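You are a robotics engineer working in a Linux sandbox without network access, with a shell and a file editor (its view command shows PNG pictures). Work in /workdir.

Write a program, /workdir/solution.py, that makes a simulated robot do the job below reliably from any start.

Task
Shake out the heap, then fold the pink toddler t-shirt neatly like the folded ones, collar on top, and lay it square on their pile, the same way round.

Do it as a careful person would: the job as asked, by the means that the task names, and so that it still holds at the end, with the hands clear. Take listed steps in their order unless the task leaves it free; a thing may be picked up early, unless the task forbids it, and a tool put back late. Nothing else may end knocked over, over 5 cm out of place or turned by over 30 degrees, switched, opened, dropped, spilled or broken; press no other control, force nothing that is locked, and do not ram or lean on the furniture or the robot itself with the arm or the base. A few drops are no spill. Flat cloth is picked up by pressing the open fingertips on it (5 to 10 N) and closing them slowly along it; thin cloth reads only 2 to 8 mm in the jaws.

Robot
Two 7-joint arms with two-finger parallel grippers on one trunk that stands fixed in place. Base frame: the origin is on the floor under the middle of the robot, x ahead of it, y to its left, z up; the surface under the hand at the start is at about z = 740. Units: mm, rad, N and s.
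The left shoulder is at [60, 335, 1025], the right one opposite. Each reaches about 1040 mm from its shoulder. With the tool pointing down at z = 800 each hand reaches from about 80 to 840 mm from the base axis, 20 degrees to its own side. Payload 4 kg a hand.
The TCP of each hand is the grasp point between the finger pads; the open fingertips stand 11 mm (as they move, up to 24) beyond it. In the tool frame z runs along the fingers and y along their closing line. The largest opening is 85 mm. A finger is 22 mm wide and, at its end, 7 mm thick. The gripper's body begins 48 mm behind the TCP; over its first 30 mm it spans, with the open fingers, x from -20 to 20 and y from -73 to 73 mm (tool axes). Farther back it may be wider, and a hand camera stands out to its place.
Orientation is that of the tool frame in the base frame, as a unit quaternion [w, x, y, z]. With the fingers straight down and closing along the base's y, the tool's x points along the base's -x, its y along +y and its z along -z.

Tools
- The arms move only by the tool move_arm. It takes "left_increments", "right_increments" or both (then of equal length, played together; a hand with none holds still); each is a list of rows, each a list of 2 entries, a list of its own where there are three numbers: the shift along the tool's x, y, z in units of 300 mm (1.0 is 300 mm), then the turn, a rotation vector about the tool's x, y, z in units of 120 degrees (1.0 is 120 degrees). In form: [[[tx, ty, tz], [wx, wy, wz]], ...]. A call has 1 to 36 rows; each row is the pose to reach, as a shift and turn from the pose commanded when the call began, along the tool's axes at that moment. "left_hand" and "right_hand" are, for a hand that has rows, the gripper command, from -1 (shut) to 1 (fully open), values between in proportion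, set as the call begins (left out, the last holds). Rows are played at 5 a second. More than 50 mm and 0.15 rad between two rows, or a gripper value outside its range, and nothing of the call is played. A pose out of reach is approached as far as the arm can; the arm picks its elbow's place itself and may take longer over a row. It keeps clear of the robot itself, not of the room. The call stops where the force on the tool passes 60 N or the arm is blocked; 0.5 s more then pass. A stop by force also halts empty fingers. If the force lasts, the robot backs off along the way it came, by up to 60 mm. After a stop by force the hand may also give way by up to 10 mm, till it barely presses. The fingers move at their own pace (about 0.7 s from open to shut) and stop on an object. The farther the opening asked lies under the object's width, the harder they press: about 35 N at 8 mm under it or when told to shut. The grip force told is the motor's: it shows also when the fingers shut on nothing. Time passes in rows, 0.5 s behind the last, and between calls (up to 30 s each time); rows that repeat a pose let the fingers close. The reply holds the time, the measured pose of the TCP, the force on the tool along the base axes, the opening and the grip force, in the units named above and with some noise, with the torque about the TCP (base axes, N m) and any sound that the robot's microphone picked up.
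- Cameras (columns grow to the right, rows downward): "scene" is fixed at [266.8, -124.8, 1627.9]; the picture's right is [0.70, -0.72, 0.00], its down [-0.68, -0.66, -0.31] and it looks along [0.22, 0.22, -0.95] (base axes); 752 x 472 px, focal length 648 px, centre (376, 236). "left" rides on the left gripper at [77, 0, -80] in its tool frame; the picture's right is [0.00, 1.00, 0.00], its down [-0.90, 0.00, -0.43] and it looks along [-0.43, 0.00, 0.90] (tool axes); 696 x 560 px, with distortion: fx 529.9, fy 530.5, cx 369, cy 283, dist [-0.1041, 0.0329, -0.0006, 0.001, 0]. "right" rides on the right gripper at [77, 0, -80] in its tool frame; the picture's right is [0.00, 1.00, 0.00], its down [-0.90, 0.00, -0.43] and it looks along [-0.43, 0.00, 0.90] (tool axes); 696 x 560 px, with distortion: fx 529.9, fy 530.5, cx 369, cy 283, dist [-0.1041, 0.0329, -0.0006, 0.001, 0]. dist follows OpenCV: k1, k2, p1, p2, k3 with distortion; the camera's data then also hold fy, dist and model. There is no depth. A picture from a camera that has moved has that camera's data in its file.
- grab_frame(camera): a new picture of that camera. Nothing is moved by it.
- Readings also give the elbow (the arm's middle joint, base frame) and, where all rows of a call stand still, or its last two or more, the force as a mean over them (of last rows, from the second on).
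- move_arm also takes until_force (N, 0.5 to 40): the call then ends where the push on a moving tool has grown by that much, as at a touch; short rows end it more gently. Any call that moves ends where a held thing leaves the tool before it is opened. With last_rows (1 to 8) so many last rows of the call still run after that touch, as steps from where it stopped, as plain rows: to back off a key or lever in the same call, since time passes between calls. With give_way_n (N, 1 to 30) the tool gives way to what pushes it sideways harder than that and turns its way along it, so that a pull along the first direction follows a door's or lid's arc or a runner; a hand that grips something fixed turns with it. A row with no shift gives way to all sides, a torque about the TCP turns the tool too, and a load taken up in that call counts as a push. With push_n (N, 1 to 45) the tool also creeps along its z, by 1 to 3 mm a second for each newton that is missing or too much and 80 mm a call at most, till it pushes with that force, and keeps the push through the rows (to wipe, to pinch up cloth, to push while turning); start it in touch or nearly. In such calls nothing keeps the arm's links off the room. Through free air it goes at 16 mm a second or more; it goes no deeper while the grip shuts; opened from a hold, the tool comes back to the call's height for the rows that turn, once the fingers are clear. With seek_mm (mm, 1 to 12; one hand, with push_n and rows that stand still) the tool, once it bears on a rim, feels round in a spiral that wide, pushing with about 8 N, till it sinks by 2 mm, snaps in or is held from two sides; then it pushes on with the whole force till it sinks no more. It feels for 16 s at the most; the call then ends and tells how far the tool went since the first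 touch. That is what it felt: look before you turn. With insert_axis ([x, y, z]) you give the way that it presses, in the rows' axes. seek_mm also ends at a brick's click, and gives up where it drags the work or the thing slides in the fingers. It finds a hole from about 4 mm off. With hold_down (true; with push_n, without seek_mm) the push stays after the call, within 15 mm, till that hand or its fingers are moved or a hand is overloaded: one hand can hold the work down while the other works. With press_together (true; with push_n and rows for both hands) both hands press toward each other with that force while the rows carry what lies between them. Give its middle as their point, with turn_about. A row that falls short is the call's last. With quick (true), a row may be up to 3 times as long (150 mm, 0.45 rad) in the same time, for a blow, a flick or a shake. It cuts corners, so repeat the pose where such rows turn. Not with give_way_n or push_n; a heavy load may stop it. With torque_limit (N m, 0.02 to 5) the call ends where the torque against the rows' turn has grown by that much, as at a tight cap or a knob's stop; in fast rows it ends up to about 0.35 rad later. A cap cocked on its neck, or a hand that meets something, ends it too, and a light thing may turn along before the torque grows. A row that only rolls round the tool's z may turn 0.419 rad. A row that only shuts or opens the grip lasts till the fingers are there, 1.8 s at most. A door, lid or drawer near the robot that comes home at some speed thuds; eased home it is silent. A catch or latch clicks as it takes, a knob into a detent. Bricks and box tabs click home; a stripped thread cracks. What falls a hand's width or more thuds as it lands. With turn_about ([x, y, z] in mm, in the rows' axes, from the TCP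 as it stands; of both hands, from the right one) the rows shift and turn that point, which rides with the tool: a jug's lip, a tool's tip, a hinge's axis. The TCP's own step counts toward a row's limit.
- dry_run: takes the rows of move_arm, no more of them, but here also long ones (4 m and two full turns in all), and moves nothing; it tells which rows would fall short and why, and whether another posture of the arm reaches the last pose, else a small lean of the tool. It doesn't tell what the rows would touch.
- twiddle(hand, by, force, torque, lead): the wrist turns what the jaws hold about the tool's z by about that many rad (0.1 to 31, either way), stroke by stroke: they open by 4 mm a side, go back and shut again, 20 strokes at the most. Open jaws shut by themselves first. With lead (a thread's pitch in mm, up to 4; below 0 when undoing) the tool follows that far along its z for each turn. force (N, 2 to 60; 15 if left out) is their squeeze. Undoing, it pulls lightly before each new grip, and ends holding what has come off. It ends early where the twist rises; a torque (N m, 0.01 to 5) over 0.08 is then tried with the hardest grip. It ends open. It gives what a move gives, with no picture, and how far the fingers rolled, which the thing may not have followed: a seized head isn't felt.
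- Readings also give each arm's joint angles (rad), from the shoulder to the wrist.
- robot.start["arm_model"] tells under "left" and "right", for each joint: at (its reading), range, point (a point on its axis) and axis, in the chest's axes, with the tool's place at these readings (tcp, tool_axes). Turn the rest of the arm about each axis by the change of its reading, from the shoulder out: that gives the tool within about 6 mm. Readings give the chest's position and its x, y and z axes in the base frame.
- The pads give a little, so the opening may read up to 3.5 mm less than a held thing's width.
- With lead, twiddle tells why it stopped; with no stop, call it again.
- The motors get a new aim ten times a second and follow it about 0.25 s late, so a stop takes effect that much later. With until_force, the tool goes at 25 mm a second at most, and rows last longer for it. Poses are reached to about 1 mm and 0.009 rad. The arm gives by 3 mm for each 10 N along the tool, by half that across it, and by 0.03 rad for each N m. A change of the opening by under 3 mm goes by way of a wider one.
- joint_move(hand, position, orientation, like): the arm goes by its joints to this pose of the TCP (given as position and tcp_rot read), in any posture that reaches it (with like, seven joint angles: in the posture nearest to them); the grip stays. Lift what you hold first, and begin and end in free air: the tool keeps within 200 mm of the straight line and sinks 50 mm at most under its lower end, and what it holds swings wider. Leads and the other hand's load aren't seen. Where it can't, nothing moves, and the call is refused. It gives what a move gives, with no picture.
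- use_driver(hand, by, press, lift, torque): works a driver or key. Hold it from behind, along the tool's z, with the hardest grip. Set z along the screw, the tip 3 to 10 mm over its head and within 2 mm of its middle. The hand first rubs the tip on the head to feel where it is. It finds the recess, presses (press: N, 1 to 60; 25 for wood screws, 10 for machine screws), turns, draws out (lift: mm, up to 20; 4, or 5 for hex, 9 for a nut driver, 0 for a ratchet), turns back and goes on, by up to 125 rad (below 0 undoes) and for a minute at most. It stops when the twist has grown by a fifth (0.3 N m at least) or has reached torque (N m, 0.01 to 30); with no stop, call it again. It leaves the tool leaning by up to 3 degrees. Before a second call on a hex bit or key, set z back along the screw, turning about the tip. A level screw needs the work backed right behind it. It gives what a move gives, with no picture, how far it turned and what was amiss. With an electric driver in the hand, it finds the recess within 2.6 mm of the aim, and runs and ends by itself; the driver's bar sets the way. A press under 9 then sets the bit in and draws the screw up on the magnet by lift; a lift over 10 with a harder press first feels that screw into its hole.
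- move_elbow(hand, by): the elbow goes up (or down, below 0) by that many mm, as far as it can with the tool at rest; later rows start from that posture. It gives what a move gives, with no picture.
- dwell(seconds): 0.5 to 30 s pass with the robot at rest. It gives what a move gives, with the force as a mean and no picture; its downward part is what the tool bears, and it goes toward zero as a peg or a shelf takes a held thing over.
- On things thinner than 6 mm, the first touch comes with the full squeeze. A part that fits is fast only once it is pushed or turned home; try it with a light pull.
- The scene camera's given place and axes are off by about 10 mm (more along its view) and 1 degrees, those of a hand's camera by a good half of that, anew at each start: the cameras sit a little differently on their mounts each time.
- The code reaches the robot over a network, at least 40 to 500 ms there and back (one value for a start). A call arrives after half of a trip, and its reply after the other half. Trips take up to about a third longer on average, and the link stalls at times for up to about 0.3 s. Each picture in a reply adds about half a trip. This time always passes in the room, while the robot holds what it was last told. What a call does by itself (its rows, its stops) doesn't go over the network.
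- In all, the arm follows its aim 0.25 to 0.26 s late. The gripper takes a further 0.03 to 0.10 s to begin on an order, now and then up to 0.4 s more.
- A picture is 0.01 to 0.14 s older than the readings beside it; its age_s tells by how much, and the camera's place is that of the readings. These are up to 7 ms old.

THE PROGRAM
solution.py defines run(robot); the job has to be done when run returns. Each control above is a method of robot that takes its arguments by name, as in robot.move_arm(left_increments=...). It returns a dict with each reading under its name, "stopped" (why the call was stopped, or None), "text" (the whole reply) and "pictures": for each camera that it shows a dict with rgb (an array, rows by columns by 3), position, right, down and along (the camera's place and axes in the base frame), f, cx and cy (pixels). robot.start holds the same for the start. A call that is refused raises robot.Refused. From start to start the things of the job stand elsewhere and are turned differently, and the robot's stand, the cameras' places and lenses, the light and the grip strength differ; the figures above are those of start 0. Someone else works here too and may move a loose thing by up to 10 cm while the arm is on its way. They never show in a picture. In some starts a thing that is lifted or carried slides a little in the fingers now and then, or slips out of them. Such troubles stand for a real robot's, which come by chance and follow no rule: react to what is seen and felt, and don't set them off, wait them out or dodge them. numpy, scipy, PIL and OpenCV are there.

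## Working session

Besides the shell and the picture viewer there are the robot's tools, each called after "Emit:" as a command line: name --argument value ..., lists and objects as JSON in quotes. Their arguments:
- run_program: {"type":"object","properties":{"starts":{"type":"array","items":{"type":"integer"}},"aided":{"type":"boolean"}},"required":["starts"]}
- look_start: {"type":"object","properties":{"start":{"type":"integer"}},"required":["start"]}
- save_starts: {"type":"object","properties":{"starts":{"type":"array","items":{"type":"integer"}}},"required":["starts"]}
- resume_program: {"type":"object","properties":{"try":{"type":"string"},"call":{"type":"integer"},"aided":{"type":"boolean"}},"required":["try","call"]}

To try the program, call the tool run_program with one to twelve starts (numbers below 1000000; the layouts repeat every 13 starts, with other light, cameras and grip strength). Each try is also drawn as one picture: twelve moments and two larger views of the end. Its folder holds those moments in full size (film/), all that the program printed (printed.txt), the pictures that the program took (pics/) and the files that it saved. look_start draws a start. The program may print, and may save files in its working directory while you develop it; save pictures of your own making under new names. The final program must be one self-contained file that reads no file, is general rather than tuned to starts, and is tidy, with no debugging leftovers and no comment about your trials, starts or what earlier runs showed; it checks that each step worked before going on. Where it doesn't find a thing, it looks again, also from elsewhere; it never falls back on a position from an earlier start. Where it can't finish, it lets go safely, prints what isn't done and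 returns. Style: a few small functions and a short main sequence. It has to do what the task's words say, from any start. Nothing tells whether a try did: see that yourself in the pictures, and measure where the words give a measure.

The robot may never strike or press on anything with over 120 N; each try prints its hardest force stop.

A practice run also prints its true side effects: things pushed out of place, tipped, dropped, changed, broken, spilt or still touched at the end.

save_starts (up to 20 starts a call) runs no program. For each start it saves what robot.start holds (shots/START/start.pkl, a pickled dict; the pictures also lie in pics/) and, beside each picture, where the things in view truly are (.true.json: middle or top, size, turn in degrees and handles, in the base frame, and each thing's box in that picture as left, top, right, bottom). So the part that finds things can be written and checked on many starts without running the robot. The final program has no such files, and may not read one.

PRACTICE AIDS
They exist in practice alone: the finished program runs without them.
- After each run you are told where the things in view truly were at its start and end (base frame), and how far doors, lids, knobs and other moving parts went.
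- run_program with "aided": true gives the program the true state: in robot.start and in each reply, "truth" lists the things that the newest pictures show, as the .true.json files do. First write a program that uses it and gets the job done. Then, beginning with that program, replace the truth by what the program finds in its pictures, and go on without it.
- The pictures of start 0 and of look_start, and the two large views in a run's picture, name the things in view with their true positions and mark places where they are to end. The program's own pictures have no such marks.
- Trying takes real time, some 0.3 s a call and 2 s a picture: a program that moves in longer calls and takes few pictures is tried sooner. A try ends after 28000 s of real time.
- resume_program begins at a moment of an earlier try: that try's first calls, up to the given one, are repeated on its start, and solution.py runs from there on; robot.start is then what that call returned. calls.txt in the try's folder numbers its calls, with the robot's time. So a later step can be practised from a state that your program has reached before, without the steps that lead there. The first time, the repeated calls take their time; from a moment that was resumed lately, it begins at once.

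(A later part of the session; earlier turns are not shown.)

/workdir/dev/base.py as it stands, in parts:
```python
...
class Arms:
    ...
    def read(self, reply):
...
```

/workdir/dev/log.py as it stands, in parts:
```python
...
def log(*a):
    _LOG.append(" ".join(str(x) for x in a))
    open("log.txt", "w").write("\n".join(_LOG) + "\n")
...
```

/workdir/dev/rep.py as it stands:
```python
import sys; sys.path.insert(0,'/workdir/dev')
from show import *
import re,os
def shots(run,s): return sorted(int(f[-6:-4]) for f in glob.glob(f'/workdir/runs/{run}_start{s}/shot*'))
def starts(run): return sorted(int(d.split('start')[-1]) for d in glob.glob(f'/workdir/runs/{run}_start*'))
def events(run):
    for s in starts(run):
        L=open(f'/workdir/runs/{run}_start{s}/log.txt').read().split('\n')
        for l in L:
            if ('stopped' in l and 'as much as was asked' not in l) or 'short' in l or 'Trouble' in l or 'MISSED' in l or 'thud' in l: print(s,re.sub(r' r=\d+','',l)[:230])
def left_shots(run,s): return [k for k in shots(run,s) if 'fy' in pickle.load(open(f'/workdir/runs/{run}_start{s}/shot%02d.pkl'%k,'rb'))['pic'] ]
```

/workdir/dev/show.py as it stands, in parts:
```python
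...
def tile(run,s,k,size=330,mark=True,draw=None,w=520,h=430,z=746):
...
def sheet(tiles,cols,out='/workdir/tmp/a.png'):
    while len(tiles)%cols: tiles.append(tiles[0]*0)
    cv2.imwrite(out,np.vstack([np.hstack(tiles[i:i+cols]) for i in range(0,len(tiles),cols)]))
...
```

```bash
cd /workdir && cat tmp/sum.sh; cat tmp/fin.py; cat tmp/s1.py; cat dev/show.py; ls runs | tail -30; ls runs/013_start33; grep -n "final\|packet\|PRINT" runs/013_start*/log.txt | cut -c1-170
```

```text
for d in runs/$1_start*; do echo "== $d"; grep -E "^area|shot|PRINT|^first|^strip|^packet|^final|MISSED" $d/log.txt | awk '/shot[0-9]/{match($0,/shot[0-9]+/); sh=substr($0,RSTART+4,2); next} {print sh, $0}' | sed -E "s/^([0-9]+) area ([0-9]+)[.0-9]* hem (None|\[[^]]*\]) share ([.0-9]+) front (.)[a-z]+ \[('[a-z]+', )*'?([a-z]*)'?\]/\7>\1:\2,\4\5/; s/MISSED/MISS/" | cut -c1-100 | tr '\n' '|'; echo; done
import sys; sys.path.insert(0,'/workdir/dev')
from rep import *
run=sys.argv[1]
T=[]
for s in starts(run):
    ks=[k for k in shots(run,s) if 'check_on_pile' in pickle.load(open(f'/workdir/runs/{run}_start{s}/shot%02d.pkl'%k,'rb'))['where']]
    for k in ks: T.append(tile(run,s,k,380,mark=False,w=340,h=320,z=797))
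sheet(T,4)
import sys; sys.path.insert(0,'/workdir/dev')
from rep import *
L=[(1039,8),(1039,9),(1039,11),(1039,19),(1039,21),(27,9),(27,10),(27,11),(27,12),(27,13),(29,6),(29,7),(29,8),(29,9),(1029,29),(1029,30),(31,22),(31,23),(31,27),(31,33),(1023,7),(1023,8),(1023,9),(36,17),(36,18)]
sheet([tile('013',s,k,320,w=560,h=480) for s,k in L],5)
import sys,glob,pickle
exec(open('/workdir/dev/base.py').read())
def load(run,s,k,z=746):
    d=f'/workdir/runs/{run}_start{s}/'
    D=pickle.load(open(d+'shot%02d.pkl'%k,'rb')); m=pickle.load(open(d+'mount.pkl','rb'))
    return Map(D['pic'],m,z),D
def px(p): return (int(round(MAP_CORNER[1]-p[1])),int(round(MAP_CORNER[0]-p[0])))
def truth(D):
    for t in D['truth'] or []:
        if 'pink' in t['name']: return t
def tile(run,s,k,size=330,mark=True,draw=None,w=520,h=430,z=746):
    try: M,D=load(run,s,k,z)
    except FileNotFoundError: return np.zeros((int(size*h/w),size,3),'u1')
    im=M.rgb[:,:,::-1].copy(); t=truth(D); mask=M.shirt()
    if t and mark:
        for p,c in zip(t['own_corners']+[t['neck']],[(255,0,0),(255,200,0),(0,200,0),(0,255,255),(0,0,255)]): cv2.circle(im,px(p),7,c,2)
    if draw: draw(im,M,D)
    P=points_of(mask) if mask.any() else np.array([[550.,0]]); cx,cy=px((P.min(0)+P.max(0))/2)
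    im=cv2.getRectSubPix(im,(w,h),(cx,cy)); im=cv2.resize(im,(size,int(size*h/w)),interpolation=cv2.INTER_AREA if size<w else cv2.INTER_CUBIC)
    cv2.putText(im,f'{s}:{k} {mask.sum()/100:.0f} '+(str(t['lies_open']) if t else ''),(3,14),0,.45,(0,255,255),1)
    return im
def sheet(tiles,cols,out='/workdir/tmp/a.png'):
    while len(tiles)%cols: tiles.append(tiles[0]*0)
    cv2.imwrite(out,np.vstack([np.hstack(tiles[i:i+cols]) for i in range(0,len(tiles),cols)]))
if __name__=='__main__':
    run=sys.argv[1]; ss=sys.argv[2].split(','); ks=[int(k) for k in sys.argv[3].split(',')]; size=int(sys.argv[4]); cols=int(sys.argv[5])
    sheet([tile(run,s,k,size) for s in ss for k in ks],cols)
009_start4
009_start5
009_start6
009_start7
009_start8
009_start9
010_start13
010_start14
010_start15
010_start16
010_start17
010_start18
010_start19
010_start20
010_start21
010_start22
010_start23
010_start24
013_start1007
013_start1009
013_start1023
013_start1029
013_start1039
013_start26
013_start27
013_start29
013_start30
013_start31
013_start33
013_start36
calls.txt
film
film.png
log.txt
mount.pkl
pics
printed.txt
shot01.pkl
shot02.pkl
shot03.pkl
shot04.pkl
shot05.pkl
shot06.pkl
shot07.pkl
shot08.pkl
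shot09.pkl
shot10.pkl
shot11.pkl
shot12.pkl
shot13.pkl
shot14.pkl
shot15.pkl
shot16.pkl
solution.py
runs/013_start1007/log.txt:134:packet [667. -56.] 5 [157. 173.] 0.93
runs/013_start1007/log.txt:150:packet [654. 321.] 25 [168. 179.] 0.87
runs/013_start1007/log.txt:151:final [13.  3.] 6 1021
runs/013_start1007/log.txt:152:PRINT The shirt lies folded on the pile.
runs/013_start1009/log.txt:141:packet [666. -81.] 0 [164. 174.] 0.93
runs/013_start1009/log.txt:156:packet [525. 419.] 10 [160. 183.] 0.87
runs/013_start1009/log.txt:157:final [-2.  7.] 8 880
runs/013_start1009/log.txt:158:PRINT The shirt lies folded on the pile.
runs/013_start1023/log.txt:251:packet [676. -73.] 4 [165. 175.] 0.93
runs/013_start1023/log.txt:267:packet [531. 351.] 28 [174. 175.] 0.87
runs/013_start1023/log.txt:268:final [-0.  8.] 8 1018
runs/013_start1023/log.txt:269:PRINT The shirt lies folded on the pile.
runs/013_start1029/log.txt:154:packet [675. -70.] 1 [163. 172.] 0.94
runs/013_start1029/log.txt:169:packet [628. 375.] 36 [187. 181.] 0.83
runs/013_start1029/log.txt:170:PRINT Trouble: the folded shirt is untidy
runs/013_start1029/log.txt:444:packet [691. -86.] 1 [169. 180.] 0.93
runs/013_start1029/log.txt:460:packet [624. 369.] 43 [185. 177.] 0.85
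runs/013_start1029/log.txt:461:final [11.  2.] 12 1000
runs/013_start1029/log.txt:462:PRINT Trouble: the shirt is not square on the pile
runs/013_start1029/log.txt:465:PRINT Not done: the shirt does not lie neatly folded on the pile.
runs/013_start1039/log.txt:459:PRINT Trouble: the shirt would not lie flat
runs/013_start1039/log.txt:462:PRINT Not done: the shirt does not lie neatly folded on the pile.
runs/013_start26/log.txt:169:packet [679. -59.] 2 [164. 175.] 0.94
runs/013_start26/log.txt:186:packet [630. 331.] -14 [171. 180.] 0.88
runs/013_start26/log.txt:187:final [7. 2.] 0 873
runs/013_start26/log.txt:188:PRINT The shirt lies folded on the pile.
runs/013_start27/log.txt:315:packet [681. -85.] 2 [165. 172.] 0.94
runs/013_start27/log.txt:331:packet [622. 375.] 31 [173. 176.] 0.89
runs/013_start27/log.txt:332:final [3. 0.] 7 1004
runs/013_start27/log.txt:333:PRINT The shirt lies folded on the pile.
runs/013_start29/log.txt:243:packet [669. -69.] 5 [160. 178.] 0.93
runs/013_start29/log.txt:259:packet [536. 329.] 28 [178. 171.] 0.87
runs/013_start29/log.txt:260:final [3. 2.] 1 823
runs/013_start29/log.txt:261:PRINT The shirt lies folded on the pile.
runs/013_start30/log.txt:164:packet [675. -75.] -2 [162. 177.] 0.93
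runs/013_start30/log.txt:180:packet [653. 352.] -10 [183. 175.] 0.86
runs/013_start30/log.txt:181:final [-2.  4.] 4 1065
runs/013_start30/log.txt:182:PRINT The shirt lies folded on the pile.
runs/013_start31/log.txt:160:packet [672. -84.] 1 [175. 174.] 0.93
runs/013_start31/log.txt:178:packet [550. 307.] 19 [196. 176.] 0.84
runs/013_start31/log.txt:179:PRINT Trouble: the folded shirt is untidy
runs/013_start31/log.txt:363:PRINT While spreading: the hands would meet
runs/013_start31/log.txt:371:PRINT While spreading: the hands would meet
runs/013_start31/log.txt:378:PRINT While spreading: the hands would meet
runs/013_start31/log.txt:502:PRINT Trouble: the shirt would not lie flat
runs/013_start31/log.txt:505:PRINT Not done: the shirt does not lie neatly folded on the pile.
runs/013_start33/log.txt:157:packet [672. -72.] 2 [163. 174.] 0.92
runs/013_start33/log.txt:173:packet [594. 463.] 35 [173. 179.] 0.87
runs/013_start33/log.txt:174:final [14.  5.] 7 1011
runs/013_start33/log.txt:175:PRINT The shirt lies folded on the pile.
runs/013_start36/log.txt:53:PRINT While spreading: the cloth slipped out of the fingers
runs/013_start36/log.txt:230:PRINT Trouble: the sides lie crooked
runs/013_start36/log.txt:383:packet [673. -51.] 8 [167. 173.] 0.91
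runs/013_start36/log.txt:399:packet [546. 459.] 11 [171. 180.] 0.85
runs/013_start36/log.txt:400:final [4. 7.] 6 710
runs/013_start36/log.txt:401:PRINT The shirt lies folded on the pile.
```

```bash
cd /workdir && python3 tmp/fin.py 013 && tail -22 runs/013_start33/log.txt | cut -c1-260
```

```text
#137 shirt<fold_and_stack t=272.8 r=1438 | l [527, -48, 1234] F[0.5, 0.6, 0.1] w85.3 e208 | r [500, -480, 1000] F[-0.1, 0.9, 0.0] w85.3 e-583 
#138 shirt<fold_and_stack t=274.0 r=1439 
#139 shirt<fold_and_stack<run shot15 (0.28, [[759.0, -128.0, 742.0], [758.0, -25.0, 750.0], [652.0, -83.0, 754.0], [661.0, -75.0, 767.0]], [742.0, -67.0, 742.0], 777.0)
packet [672. -72.] 2 [163. 174.] 0.92
pinch {'left': [595.0, -77.0, 764.0, 92.0, 0.0, 0.0]} 
#140 pinch<turn_over t=277.2 r=1443 | l [590, -76, 846] F[0.3, -0.2, -0.2] w29.5 e184 | r [500, -480, 1000] F[-0.7, 0.8, 0.3] w29.6 e-584 
#141 pinch<turn_over t=278.5 r=1444 
#142 pinch<turn_over t=282.4 r=1459 | l [597, -74, 772] F[-0.4, 0.2, 3.3] w29.5 e181 
#143 press_and_close<pinch t=283.6 r=1469 | l [597, -75, 772] F[-0.6, 1.2, 6.6] w29.8 e181 
#144 press_and_close<pinch t=285.2 r=1490 | l [597, -74, 771] F[-0.5, 0.0, 6.7] w3.7 e181 
#145 turn_over<fold_and_stack t=292.1 r=1560 | l [749, -68, 818] F[0.3, 0.5, -0.3] w3.2 e198 
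#146 tow_onto<fold_and_stack t=295.3 r=1590 | l [788, 90, 824] F[0.3, -0.8, -0.9] w3.2 e273 
#147 tow_onto<fold_and_stack t=299.8 r=1634 | l [871, 468, 827] F[-0.2, -0.2, -0.3] w3.2 e465 
#148 tow_onto<fold_and_stack t=305.2 r=1690 | l [632, 457, 884] F[0.7, 0.6, 0.4] w3.2 e468 
#149 tow_onto<fold_and_stack t=307.5 r=1714 | l [538, 411, 822] F[0.4, 0.3, 0.7] w3.2 e456 
#150 let_go<tow_onto t=308.7 r=1725 | l [537, 410, 822] F[0.4, 0.1, -0.5] w30.1 e456 
#151 let_go<tow_onto t=310.4 r=1733 | l [502, 378, 943] F[-0.5, 1.1, 1.0] w30.1 e421 
#152 check_on_pile<fold_and_stack t=313.0 r=1735 | l [567, 421, 1151] F[-0.7, -0.8, -0.8] w84.5 e561 | r [500, -480, 1000] F[-1.3, -0.5, -0.4] w85.4 e-584 
#153 check_on_pile<fold_and_stack<run shot16 (0.3, [[584.0, 569.0, 742.0], [699.0, 463.0, 798.0], [574.0, 470.0, 802.0], [603.0, 473.0, 791.0]], [670.0, 491.0, 791.0], 822.0)
packet [594. 463.] 35 [173. 179.] 0.87
final [14.  5.] 7 1011
PRINT The shirt lies folded on the pile.
```

View /workdir/tmp/a.png

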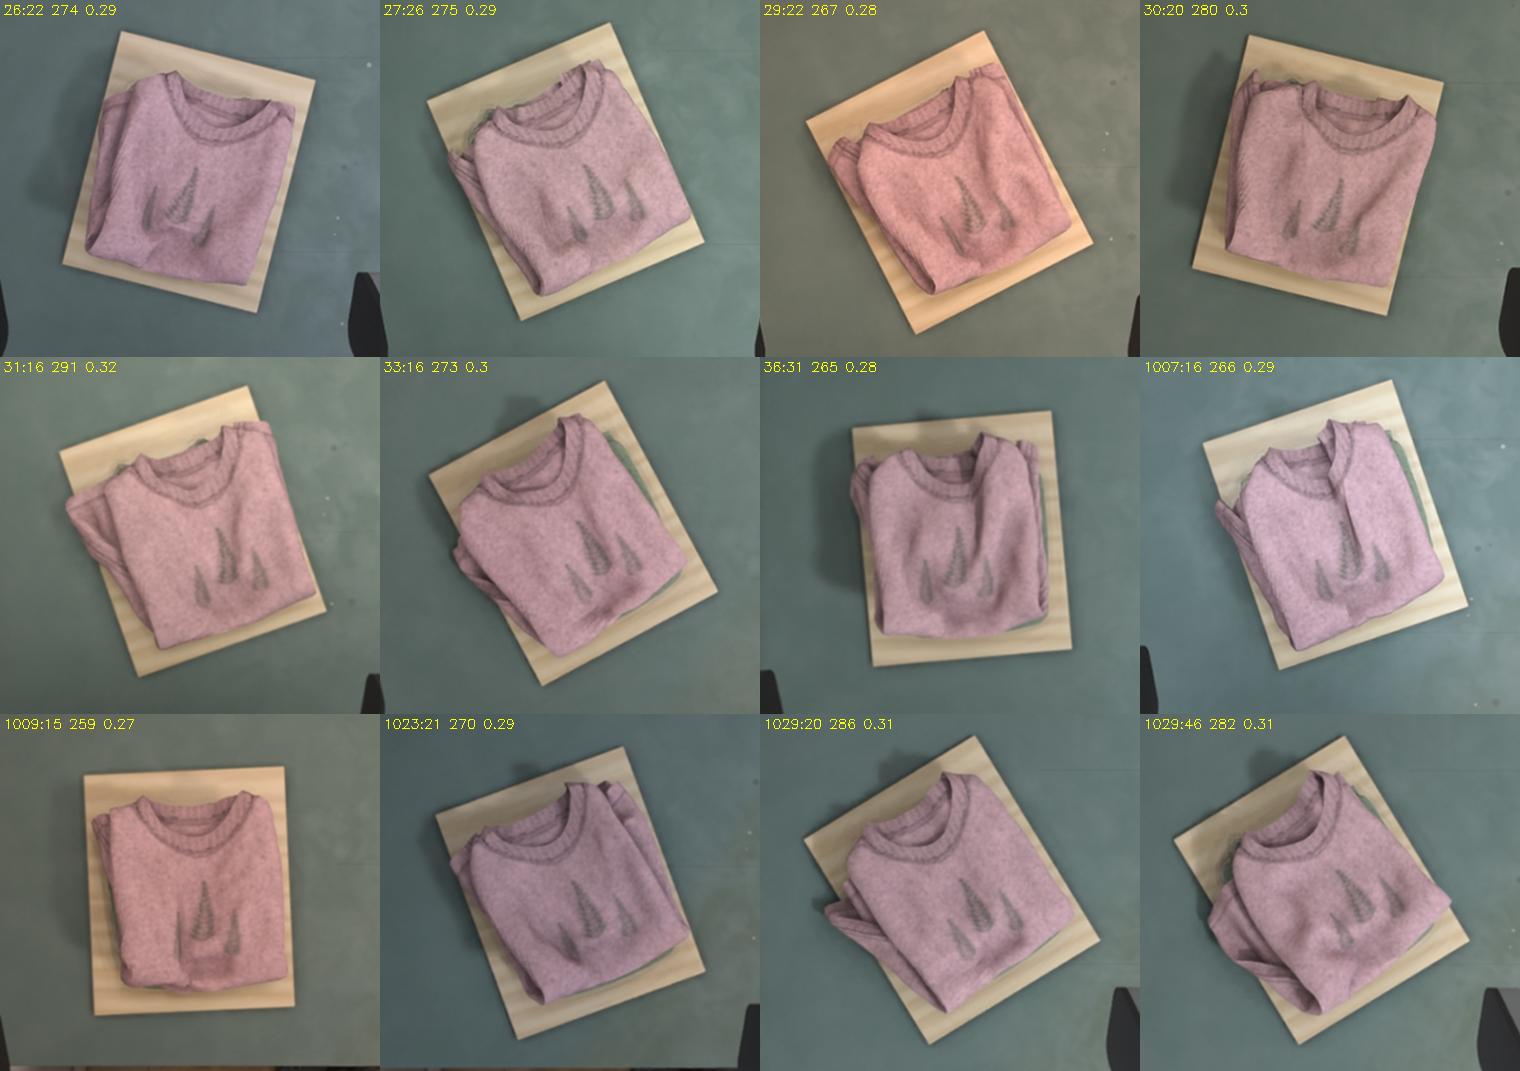

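View /workdir/runs/013_start33/film.png

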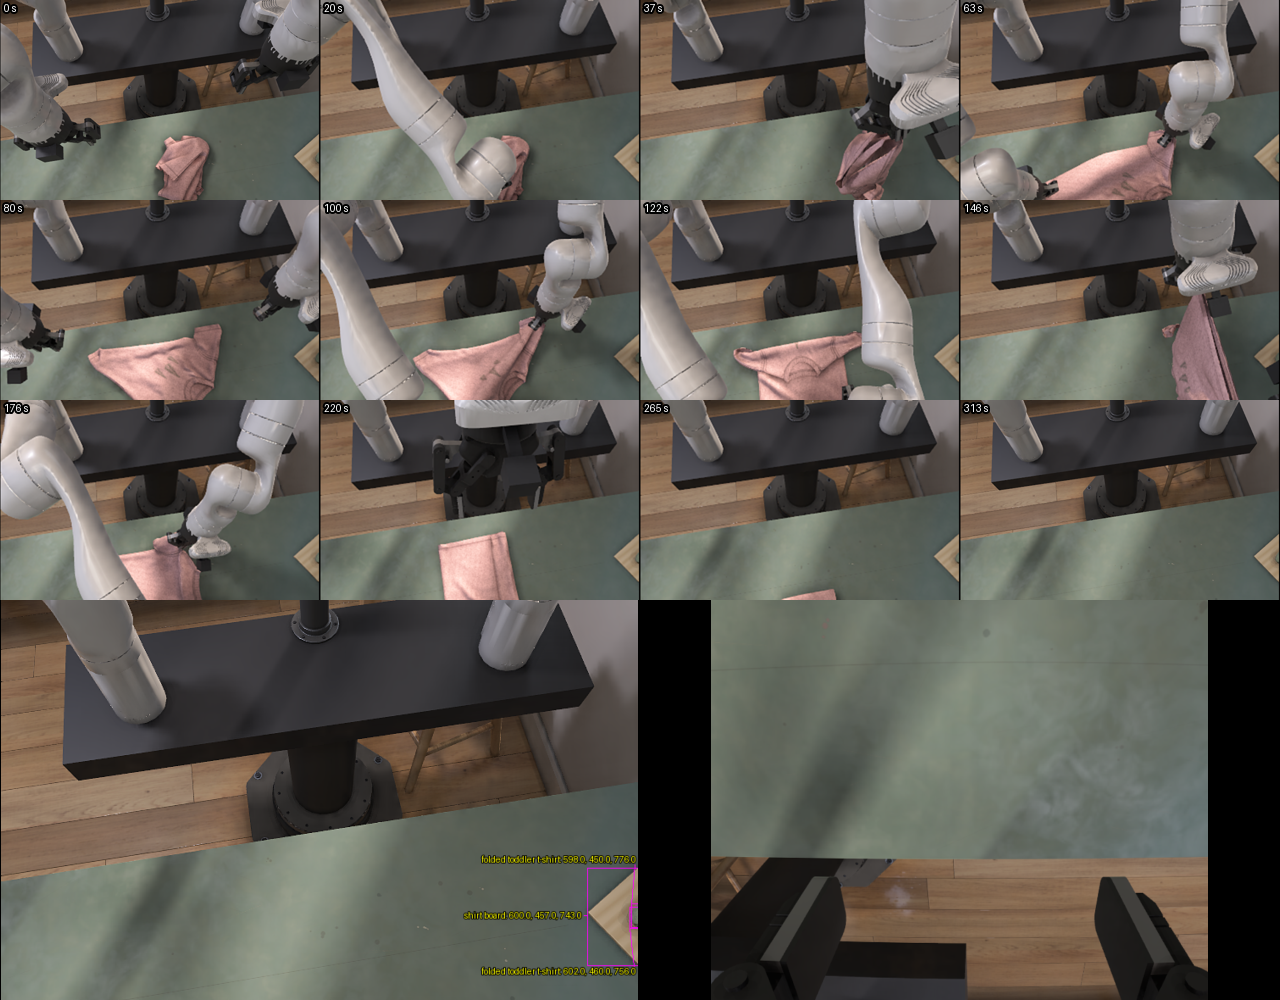

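```bash
cd /workdir && ls runs | tr '\n' ' '; echo; ls tmp old; grep -n "final\|PRINT" runs/008_start*/log.txt runs/009_start*/log.txt runs/010_start*/log.txt | cut -c1-150; sed -n '/onto the pile/,/the job/p' runs/008_start0/solution.py | head -90
```

```text
002_start3 003_start3 004_start3 004_start6 004_start9 005_start0 005_start1 005_start10 005_start4 005_start7 005_start8 006_start0 006_start1 006_start10 006_start11 006_start2 006_start3 006_start4 006_start5 006_start6 006_start7 006_start8 006_start9 007_start0 007_start1 007_start10 007_start11 007_start2 007_start3 007_start4 007_start5 007_start6 007_start7 007_start8 007_start9 008_start0 008_start1 008_start10 008_start11 008_start2 008_start3 008_start4 008_start5 008_start6 008_start7 008_start8 008_start9 009_start0 009_start1 009_start10 009_start11 009_start2 009_start3 009_start4 009_start5 009_start6 009_start7 009_start8 009_start9 010_start13 010_start14 010_start15 010_start16 010_start17 010_start18 010_start19 010_start20 010_start21 010_start22 010_start23 010_start24 013_start1007 013_start1009 013_start1023 013_start1029 013_start1039 013_start26 013_start27 013_start29 013_start30 013_start31 013_start33 013_start36 
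old:
010
base.py
see.py

tmp:
a.png
b.png
c.py
cache.py
fin.py
h.py
k.py
k2.py
m0.pkl
m1.pkl
m10.pkl
m4.pkl
m7.pkl
m8.pkl
mount.pkl
p.py
s1.py
s10.py
s11.py
s12.py
s2.py
s3.py
s4.py
s5.py
s6.py
s7.py
s8.py
s9.py
sum.sh
v.py
runs/010_start13/log.txt:239:final [8. 6.] 7 318
runs/010_start13/log.txt:240:PRINT The shirt lies folded on the pile.
runs/010_start14/log.txt:79:PRINT While spreading: stopped in row 2 (right hand): the force on the tool passed its limit at 84 N (the readings are fro
runs/010_start14/log.txt:99:PRINT While spreading: stopped in row 4 (right hand): the arm was blocked; the commanded pose is now the measured one
runs/010_start14/log.txt:120:PRINT While spreading: stopped in row 10 (right hand): the arm was blocked; the commanded pose is now the measured one
runs/010_start14/log.txt:139:PRINT While spreading: stopped in row 2 (right hand): the held thing left the tool; the commanded pose is now the measure
runs/010_start14/log.txt:157:PRINT While spreading: stopped in row 2 (right hand): the held thing left the tool; the commanded pose is now the measure
runs/010_start14/log.txt:176:PRINT While spreading: stopped in row 2 (right hand): the held thing left the tool; the commanded pose is now the measure
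runs/010_start14/log.txt:196:PRINT While spreading: stopped in row 5 (right hand): the held thing left the tool; the commanded pose is now the measure
runs/010_start14/log.txt:210:PRINT While spreading: stopped in row 4 (right hand): the held thing left the tool; the commanded pose is now the measure
runs/010_start14/log.txt:229:PRINT While spreading: stopped in row 2 (right hand): the held thing left the tool; the commanded pose is now the measure
runs/010_start14/log.txt:242:PRINT While spreading: stopped in row 12 (left hand): the arm was blocked; the commanded pose is now the measured one
runs/010_start14/log.txt:260:PRINT While spreading: stopped in row 3 (right hand): the held thing left the tool; the commanded pose is now the measure
runs/010_start14/log.txt:275:PRINT While spreading: stopped in row 4 (right hand): the arm was blocked; the commanded pose is now the measured one
runs/010_start14/log.txt:291:PRINT While spreading: stopped in row 3 (right hand): the held thing left the tool; the commanded pose is now the measure
runs/010_start14/log.txt:299:PRINT Trouble: the shirt would not lie flat
runs/010_start14/log.txt:302:PRINT Not done: the shirt does not lie neatly folded on the pile.
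runs/010_start15/log.txt:184:final [1. 4.] -4 603
runs/010_start15/log.txt:185:PRINT The shirt lies folded on the pile.
runs/010_start16/log.txt:371:final [14.  8.] -1 1179
runs/010_start16/log.txt:372:PRINT Trouble: the shirt is not square on the pile
runs/010_start16/log.txt:375:PRINT Not done: the shirt does not lie neatly folded on the pile.
runs/010_start17/log.txt:173:final [-2.  9.] -2 755
runs/010_start17/log.txt:174:PRINT The shirt lies folded on the pile.
runs/010_start18/log.txt:165:PRINT Trouble: the folded shirt is untidy
runs/010_start18/log.txt:310:PRINT Trouble: the shirt would not lie flat
runs/010_start18/log.txt:313:PRINT Not done: the shirt does not lie neatly folded on the pile.
runs/010_start19/log.txt:156:PRINT Trouble: the cloth slipped out of the fingers
runs/010_start19/log.txt:289:PRINT Trouble: the shirt would not lie flat
runs/010_start19/log.txt:292:PRINT Not done: the shirt does not lie neatly folded on the pile.
runs/010_start20/log.txt:173:final [9. 6.] 1 1070
runs/010_start20/log.txt:174:PRINT The shirt lies folded on the pile.
runs/010_start21/log.txt:79:PRINT Trouble: stopped in row 6 (left hand): the arm was blocked; the commanded pose is now the measured one
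runs/010_start21/log.txt:299:PRINT Trouble: the shirt would not lie flat
runs/010_start21/log.txt:302:PRINT Not done: the shirt does not lie neatly folded on the pile.
runs/010_start22/log.txt:144:PRINT Trouble: the first side lies crooked
runs/010_start22/log.txt:325:final [ 3. 14.] -5 778
runs/010_start22/log.txt:326:PRINT The shirt lies folded on the pile.
runs/010_start23/log.txt:189:final [ 8. 10.] 3 1049
runs/010_start23/log.txt:190:PRINT The shirt lies folded on the pile.
runs/010_start24/log.txt:188:final [10. 17.] 2 571
runs/010_start24/log.txt:189:PRINT Trouble: the shirt is not square on the pile
runs/010_start24/log.txt:296:PRINT Trouble: the shirt would not lie flat
runs/010_start24/log.txt:299:PRINT Not done: the shirt does not lie neatly folded on the pile.
```

```bash
cd /workdir && ls runs/008_start0 runs/009_start0; grep -n "def " runs/008_start0/solution.py | tail -22; sed -n '/def to_pile/,/^def run/p' runs/008_start0/solution.py | head -80; sed -n '/onto the pile/,/the job/p' runs/010_start13/solution.py | head -70; python3 tmp/fin.py 010
```

```text
runs/008_start0:
calls.txt
film.png
log.txt
mount.pkl
printed.txt
shot01.pkl
shot02.pkl
shot03.pkl
shot04.pkl
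shot05.pkl
shot06.pkl
shot07.pkl
shot08.pkl
shot09.pkl
shot10.pkl
shot11.pkl
shot12.pkl
shot13.pkl
shot14.pkl
shot15.pkl
solution.py

runs/009_start0:
calls.txt
film.png
log.txt
mount.pkl
printed.txt
shot01.pkl
shot02.pkl
shot03.pkl
shot04.pkl
shot05.pkl
shot06.pkl
shot07.pkl
shot08.pkl
shot09.pkl
shot10.pkl
shot11.pkl
shot12.pkl
shot13.pkl
shot14.pkl
solution.py
471:def shake(arms, hands, stroke=70, times=2):
475:def let_go(arms, hands, opening=35):
479:def corner_spot(mask, tip, inset=14):
485:def hang_by_one(arms, mask, tip):
496:def hang_by_two(arms, spots, closings, turn, start, end, drop, opening=28):
502:    def pair(centre, z, span, part=1.0):
519:def by_hand(points):
524:def hang_by_tips(arms, mask, corners):
531:def hang_by_hem(arms, mask, frame, corners):
541:def hang_by_shoulders(arms, mask, frame, flip):
552:def fold(arms, spots, goals, closing, end=14):
566:def side_fold(arms, frame, side, mask, line):
578:def half_fold(arms, frame, mask):
589:def transfer(arms, frame, mask, pile):
605:def variant(robot):
611:def run(robot):
663:def log(*a):
666:def truth_of(r):
671:    def __init__(self, robot):
673:    def __getattr__(self, name):
675:        def call(**kw):
697:def run(robot):
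# ---------------------------------------------------------------- onto the pile

def turn_over(arms, packet, mask, pile):
    """Pinch the fold and roll the shirt over its open end, so that the collar comes on top."""
    uv = packet.of(points_of(mask))
    end = 1 if V["way"] == "collar" else -1
    v = reach_of(uv, 1, end, 0, 30)
    u = (reach_of(uv, 0, 1, v - 30 * end) + reach_of(uv, 0, -1, v - 30 * end)) / 2
    turn = wrap(bearing(pile.along) - bearing(packet.along)) + 180
    pinch(arms, {"left": packet.at([u, v - 10 * end])}, {"left": -end * packet.along}, 30, turn)
    if end < 0:
        roll = (0, 30), (-120, 50), (-100, 110), (-30, 150), (40, 150), (110, 115), (170, 60)
        arms.carry([{"left": np.r_[packet.at([u, v + way]), TABLE + z]} for way, z in roll], step=20)


def tow_onto(arms, pile, along):
    """Draw the shirt by its fold round the far end of the pile, then back over it, and let go."""
    radius = trail = 95
    pivot = pile.at([-radius, 130])
    here = np.r_[arms.tip("left")[:2], TABLE + 60]
    way = pivot - (here[:2] - trail * along)
    first = bearing(way) - np.degrees(np.arcsin(min(1, radius / np.linalg.norm(way))))
    last = bearing(pile.along) + 180

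    def on_bend(angle):
        z = np.interp(last - angle, [20, 90], [120, 60])
        return np.r_[pivot + radius * heading(angle - 90) + trail * heading(angle), TABLE + z]

    arms.carry([{"left": here + (on_bend(first) - here) * 0.3}], first - bearing(along), step=25)
    arms.carry([{"left": on_bend(first)}], step=25)
    arms.carry([{"left": on_bend(angle)} for angle in np.linspace(first, last, 11)[1:]], last - first, step=25)
    arms.carry([{"left": np.r_[pile.at([0, v]), PILE_TOP + z]} for v, z in ((-28, 37), (-66, 14))], step=15)
    let_go(arms, ["left"], 30, -40 * pile.along)


def check_on_pile(eye, pile, board, slack):
    picture = eye.picture_of(board.origin, 1150)
    found = find_board(Map(picture, eye.mount, TABLE + 5))
    view = Map(picture, eye.mount, PILE_TOP + 15)
    mask = view.shirt()
    require(found and mask.any() and np.linalg.norm(found[0].origin - board.origin) < 15, "the shirt missed the pile")
    packet = neat_packet(mask, pile.along, 1.2 * slack)
    log("final", np.round(pile.of(packet.origin)), round(wrap(bearing(packet.along) - bearing(pile.along))), print_area(view, mask))  # dev
    require(print_area(view, mask) > 200, "the collar is not on top")
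    require(np.linalg.norm(packet.origin - pile.origin) < 16 * slack
            and abs(wrap(bearing(packet.along) - bearing(pile.along))) < 9 * slack, "the shirt is not square on the pile")


# ---------------------------------------------------------------- the job
```

View /workdir/tmp/a.png

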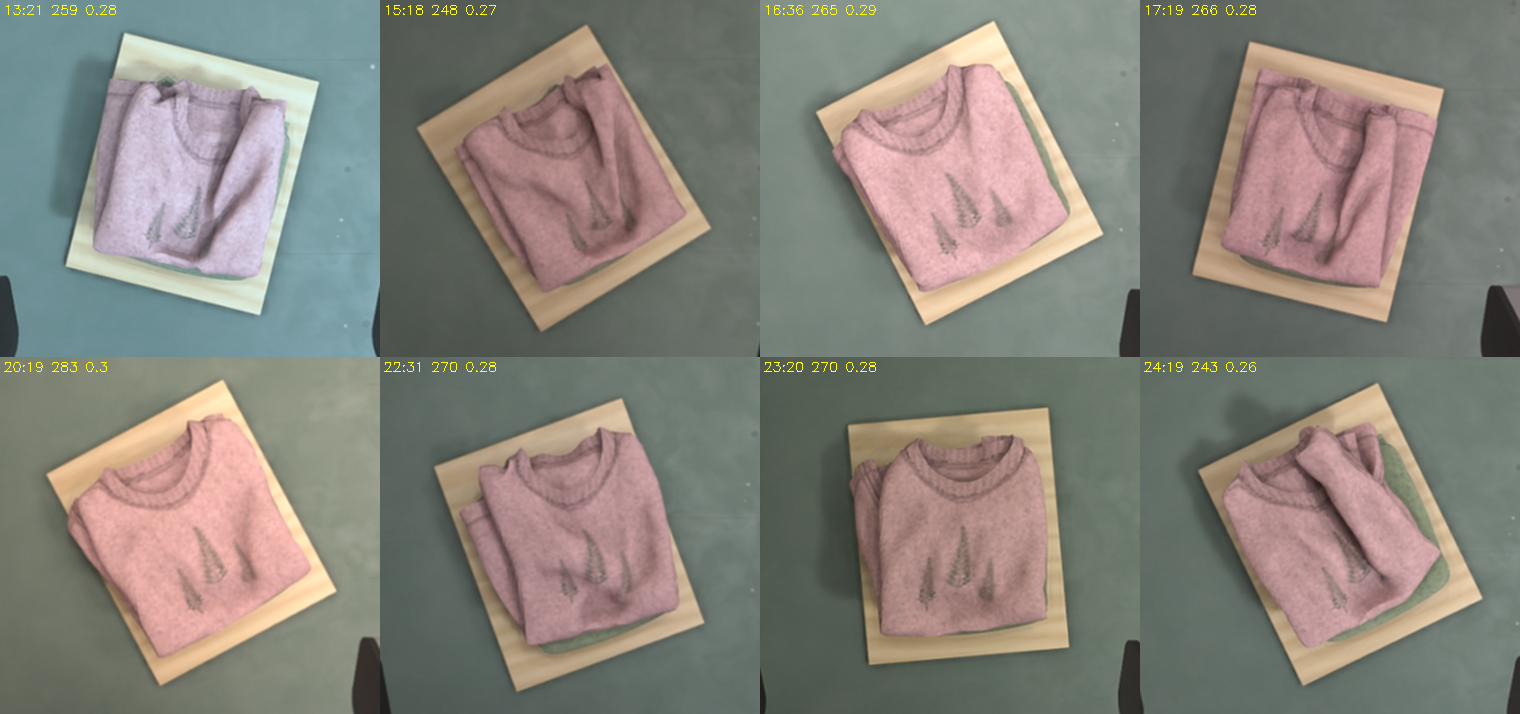

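```bash
cd /workdir && sed -n 589,660p runs/008_start0/solution.py; for s in 0 1 2 3 4 5 6 7 8 9 10 11; do echo $s $(grep -c transfer runs/008_start$s/log.txt) $(ls runs/008_start$s/shot* | tail -1) $(grep -c transfer runs/009_start$s/log.txt) $(ls runs/009_start$s/shot* | tail -1); done; diff <(sed -n '/^def transfer/,/^def variant/p' runs/008_start0/solution.py) <(sed -n '/^def transfer/,/^def variant/p' runs/009_start0/solution.py)
```

```text
def transfer(arms, frame, mask, pile):
    uv = frame.of(points_of(mask))
    v = reach_of(uv, 1, -1, 0, 30)
    u = (reach_of(uv, 0, 1, v + 30) + reach_of(uv, 0, -1, v + 30)) / 2
    turn = wrap(bearing(pile.along) - bearing(frame.along)) - 180
    if not pinch(arms, {"left": frame.at([u, v + V["edge"]])}, {"left": frame.along}, turn, V["topen"]):
        return
    arms.carry([{"left": np.r_[frame.at([u, v + dv]), TABLE + z]} for dv, z in ((15, 60), (70, 150), (100, 260))], step=25)
    start = np.r_[pile.at([0, 130]), PILE_TOP + 215]
    arms.carry([{"left": arms.tip("left") + (start - arms.tip("left")) * part} for part in (0.25, 0.5, 0.75, 1)], turn)
    arms.robot.grab_frame(camera="scene")
    arms.carry([{"left": np.r_[pile.at([0, s]), PILE_TOP + z]} for s, z in ((130, 160), (90, 150), (20, 90), (-45, 30), (-84, 14))], lean=pile.along * V["roll"], step=15)
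    let_go(arms, ["left"], 30)
    arms.move({"left": [arms.shifted("left", *(-25 * pile.along), 25)]}, step=15)


def variant(robot):
    table = {628: 0, 625: 1, 627: 2, 537: 3, 651: 4, 552: 5, 660: 6, 598: 7, 522: 8, 524: 9, 544: 10, 570: 11}
    x = max((t for t in robot.start["truth"] if "folded" in t["name"]), key=lambda t: t["centre"][2])["centre"][0] if any("folded" in t["name"] for t in robot.start["truth"]) else 0
    return table.get(int(x), int(robot.start["left_position"][0]) % 12)


def run(robot):
    arms = Arms(robot)
    k = variant(robot)
    V.update(sweep=[0, 30][k % 2], open=[28, 20][k // 2 % 2], shoulder=[85, 100, 115][k // 4], roll=[0, 15][k % 3 == 0], edge=[8, 16][k // 6], topen=[30, 45][k % 3 == 1])
    log("variant", k, V)
    mount, pictures = survey(arms)
    board = find_board(Map(pictures[2], mount, TABLE + 5))[0]
    mask = Map(pictures[-1], mount, TABLE + 6).shirt()
    hang_by_one(arms, mask, tips(mask, 35)[0])
    last = "one"
    for _ in range(8):
        view = look(arms, mount, (556, -140 if last == "hem" else MIDDLE))
        mask = view.shirt()
        hem = find_hem(mask)
        front = print_area(view, mask) > 300
        log("area", mask.sum() / 100, "hem", hem and np.round(hem[1]).tolist(), "front", front)
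        c = outline(mask)
        if last == "shoulders" and hem and mask.sum() > 76000 and not front:
            break
        if hem and last == "hem":
            hang_by_shoulders(arms, mask, hem[0], front)
            last = "shoulders"
        elif hem:
            hang_by_hem(arms, mask, *hem)
            last = "hem"
        elif last == "two":
            far = c[np.argmax(c[:, 0])]
            ends = [c[np.argmax(c @ [-0.5, s])] for s in (1, -1)]
            hang_by_tips(arms, mask, [far, max(ends, key=lambda p: np.linalg.norm(p - far))])
        else:
            d = np.linalg.norm(c[::3, None] - c[::3], axis=2)
            hang_by_tips(arms, mask, c[::3][list(np.unravel_index(d.argmax(), d.shape))])
            last = "two"
    else:
        return
    frame = hem[0]
    side_fold(arms, frame, 1, mask, 80)
    mask = look(arms, mount).shirt()
    side_fold(arms, frame, -1, mask, 160 - reach_of(frame.of(points_of(mask)), 0, 1, 160, 60))
    half_fold(arms, frame, look(arms, mount).shirt())
    mask = look(arms, mount, (600, MIDDLE), z=TABLE + 12).shirt()
    look(arms, mount, board.origin, 1150)
    pile = find_pile(LAST[0], mount)
    log("pile", pile.origin, bearing(pile.along))
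    transfer(arms, frame, mask, pile)
    look(arms, mount, board.origin, 1150)


# ---- development logging
import time as _time, pickle as _pickle, traceback as _tb, sys as _sys
0 11 runs/008_start0/shot15.pkl 7 runs/009_start0/shot14.pkl
1 0 runs/008_start1/shot12.pkl 0 runs/009_start1/shot12.pkl
2 11 runs/008_start2/shot15.pkl 9 runs/009_start2/shot14.pkl
3 11 runs/008_start3/shot15.pkl 5 runs/009_start3/shot14.pkl
4 11 runs/008_start4/shot15.pkl 8 runs/009_start4/shot14.pkl
5 11 runs/008_start5/shot17.pkl 9 runs/009_start5/shot14.pkl
6 0 runs/008_start6/shot07.pkl 5 runs/009_start6/shot13.pkl
7 11 runs/008_start7/shot15.pkl 8 runs/009_start7/shot13.pkl
8 11 runs/008_start8/shot14.pkl 10 runs/009_start8/shot13.pkl
9 11 runs/008_start9/shot17.pkl 0 runs/009_start9/shot12.pkl
10 10 runs/008_start10/shot15.pkl 9 runs/009_start10/shot14.pkl
11 11 runs/008_start11/shot15.pkl 10 runs/009_start11/shot14.pkl
3,6c3,8
<     v = reach_of(uv, 1, -1, 0, 30)
<     u = (reach_of(uv, 0, 1, v + 30) + reach_of(uv, 0, -1, v + 30)) / 2
<     turn = wrap(bearing(pile.along) - bearing(frame.along)) - 180
<     if not pinch(arms, {"left": frame.at([u, v + V["edge"]])}, {"left": frame.along}, turn, V["topen"]):
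---
>     end = 1 if V["way"] == "collar" else -1
>     v = reach_of(uv, 1, end, 0, 30)
>     u = (reach_of(uv, 0, 1, v - 30 * end) + reach_of(uv, 0, -1, v - 30 * end)) / 2
>     turn = wrap(bearing(pile.along) - bearing(frame.along)) + (-180 if V["way"] == "hang" else 180)
>     edge, opening = (18, 40) if V["way"] == "hang" else (10, 30)
>     if not pinch(arms, {"left": frame.at([u, v - end * edge])}, {"left": frame.along}, turn, opening):
8,12c10,19
<     arms.carry([{"left": np.r_[frame.at([u, v + dv]), TABLE + z]} for dv, z in ((15, 60), (70, 150), (100, 260))], step=25)
<     start = np.r_[pile.at([0, 130]), PILE_TOP + 215]
<     arms.carry([{"left": arms.tip("left") + (start - arms.tip("left")) * part} for part in (0.25, 0.5, 0.75, 1)], turn)
<     arms.robot.grab_frame(camera="scene")
<     arms.carry([{"left": np.r_[pile.at([0, s]), PILE_TOP + z]} for s, z in ((130, 160), (90, 150), (20, 90), (-45, 30), (-84, 14))], lean=pile.along * V["roll"], step=15)
---
>     if V["way"] == "hang":
>         arms.carry([{"left": np.r_[frame.at([u, v + dv]), TABLE + z]} for dv, z in ((15, 60), (70, 150), (100, 260))], step=25)
>         start = np.r_[pile.at([0, 130]), PILE_TOP + 215]
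>         arms.carry([{"left": arms.tip("left") + (start - arms.tip("left")) * part} for part in (0.25, 0.5, 0.75, 1)], turn, step=25)
>         arms.carry([{"left": np.r_[pile.at([0, s]), PILE_TOP + z]} for s, z in ((130, 150), (100, 135), (45, 85), (-15, 30), (-52, 14))], step=15)
>     else:
>         offset = arms.pose["left"][3] - bearing(frame.along)
>         if V["way"] == "flip":
>             arms.carry([{"left": np.r_[frame.at([u, v + dv]), TABLE + z]} for dv, z in ((0, 30), (-120, 50), (-100, 110), (-30, 150), (40, 150), (110, 115), (170, 60))], step=20)
>         tow(arms, pile, offset)
```

```bash
cd /workdir && cat dev/rep.py; cat > tmp/s13.py <<'E'
import sys; sys.path.insert(0,'/workdir/dev')
from rep import *
T=[]
for run in ('008','009'):
  for s in range(12):
    ks=shots(run,s)
    if 'transfer' in open(f'/workdir/runs/{run}_start{s}/log.txt').read():
        t=tile(run,s,ks[-1],300,mark=False,w=340,h=320,z=797)
        v=[l for l in open(f'/workdir/runs/{run}_start{s}/log.txt') if l.startswith('variant')][0]
        way='hang' if run=='008' else v.split("'way': '")[1][:4]
        cv2.putText(t,run+' '+way,(3,270),0,.5,(0,255,255),1)
        T.append(t)
sheet(T,5)
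E
python3 tmp/s13.py
```

```text
import sys; sys.path.insert(0,'/workdir/dev')
from show import *
import re,os
def shots(run,s): return sorted(int(f[-6:-4]) for f in glob.glob(f'/workdir/runs/{run}_start{s}/shot*'))
def starts(run): return sorted(int(d.split('start')[-1]) for d in glob.glob(f'/workdir/runs/{run}_start*'))
def events(run):
    for s in starts(run):
        L=open(f'/workdir/runs/{run}_start{s}/log.txt').read().split('\n')
        for l in L:
            if ('stopped' in l and 'as much as was asked' not in l) or 'short' in l or 'Trouble' in l or 'MISSED' in l or 'thud' in l: print(s,re.sub(r' r=\d+','',l)[:230])
def left_shots(run,s): return [k for k in shots(run,s) if 'fy' in pickle.load(open(f'/workdir/runs/{run}_start{s}/shot%02d.pkl'%k,'rb'))['pic'] ]
```

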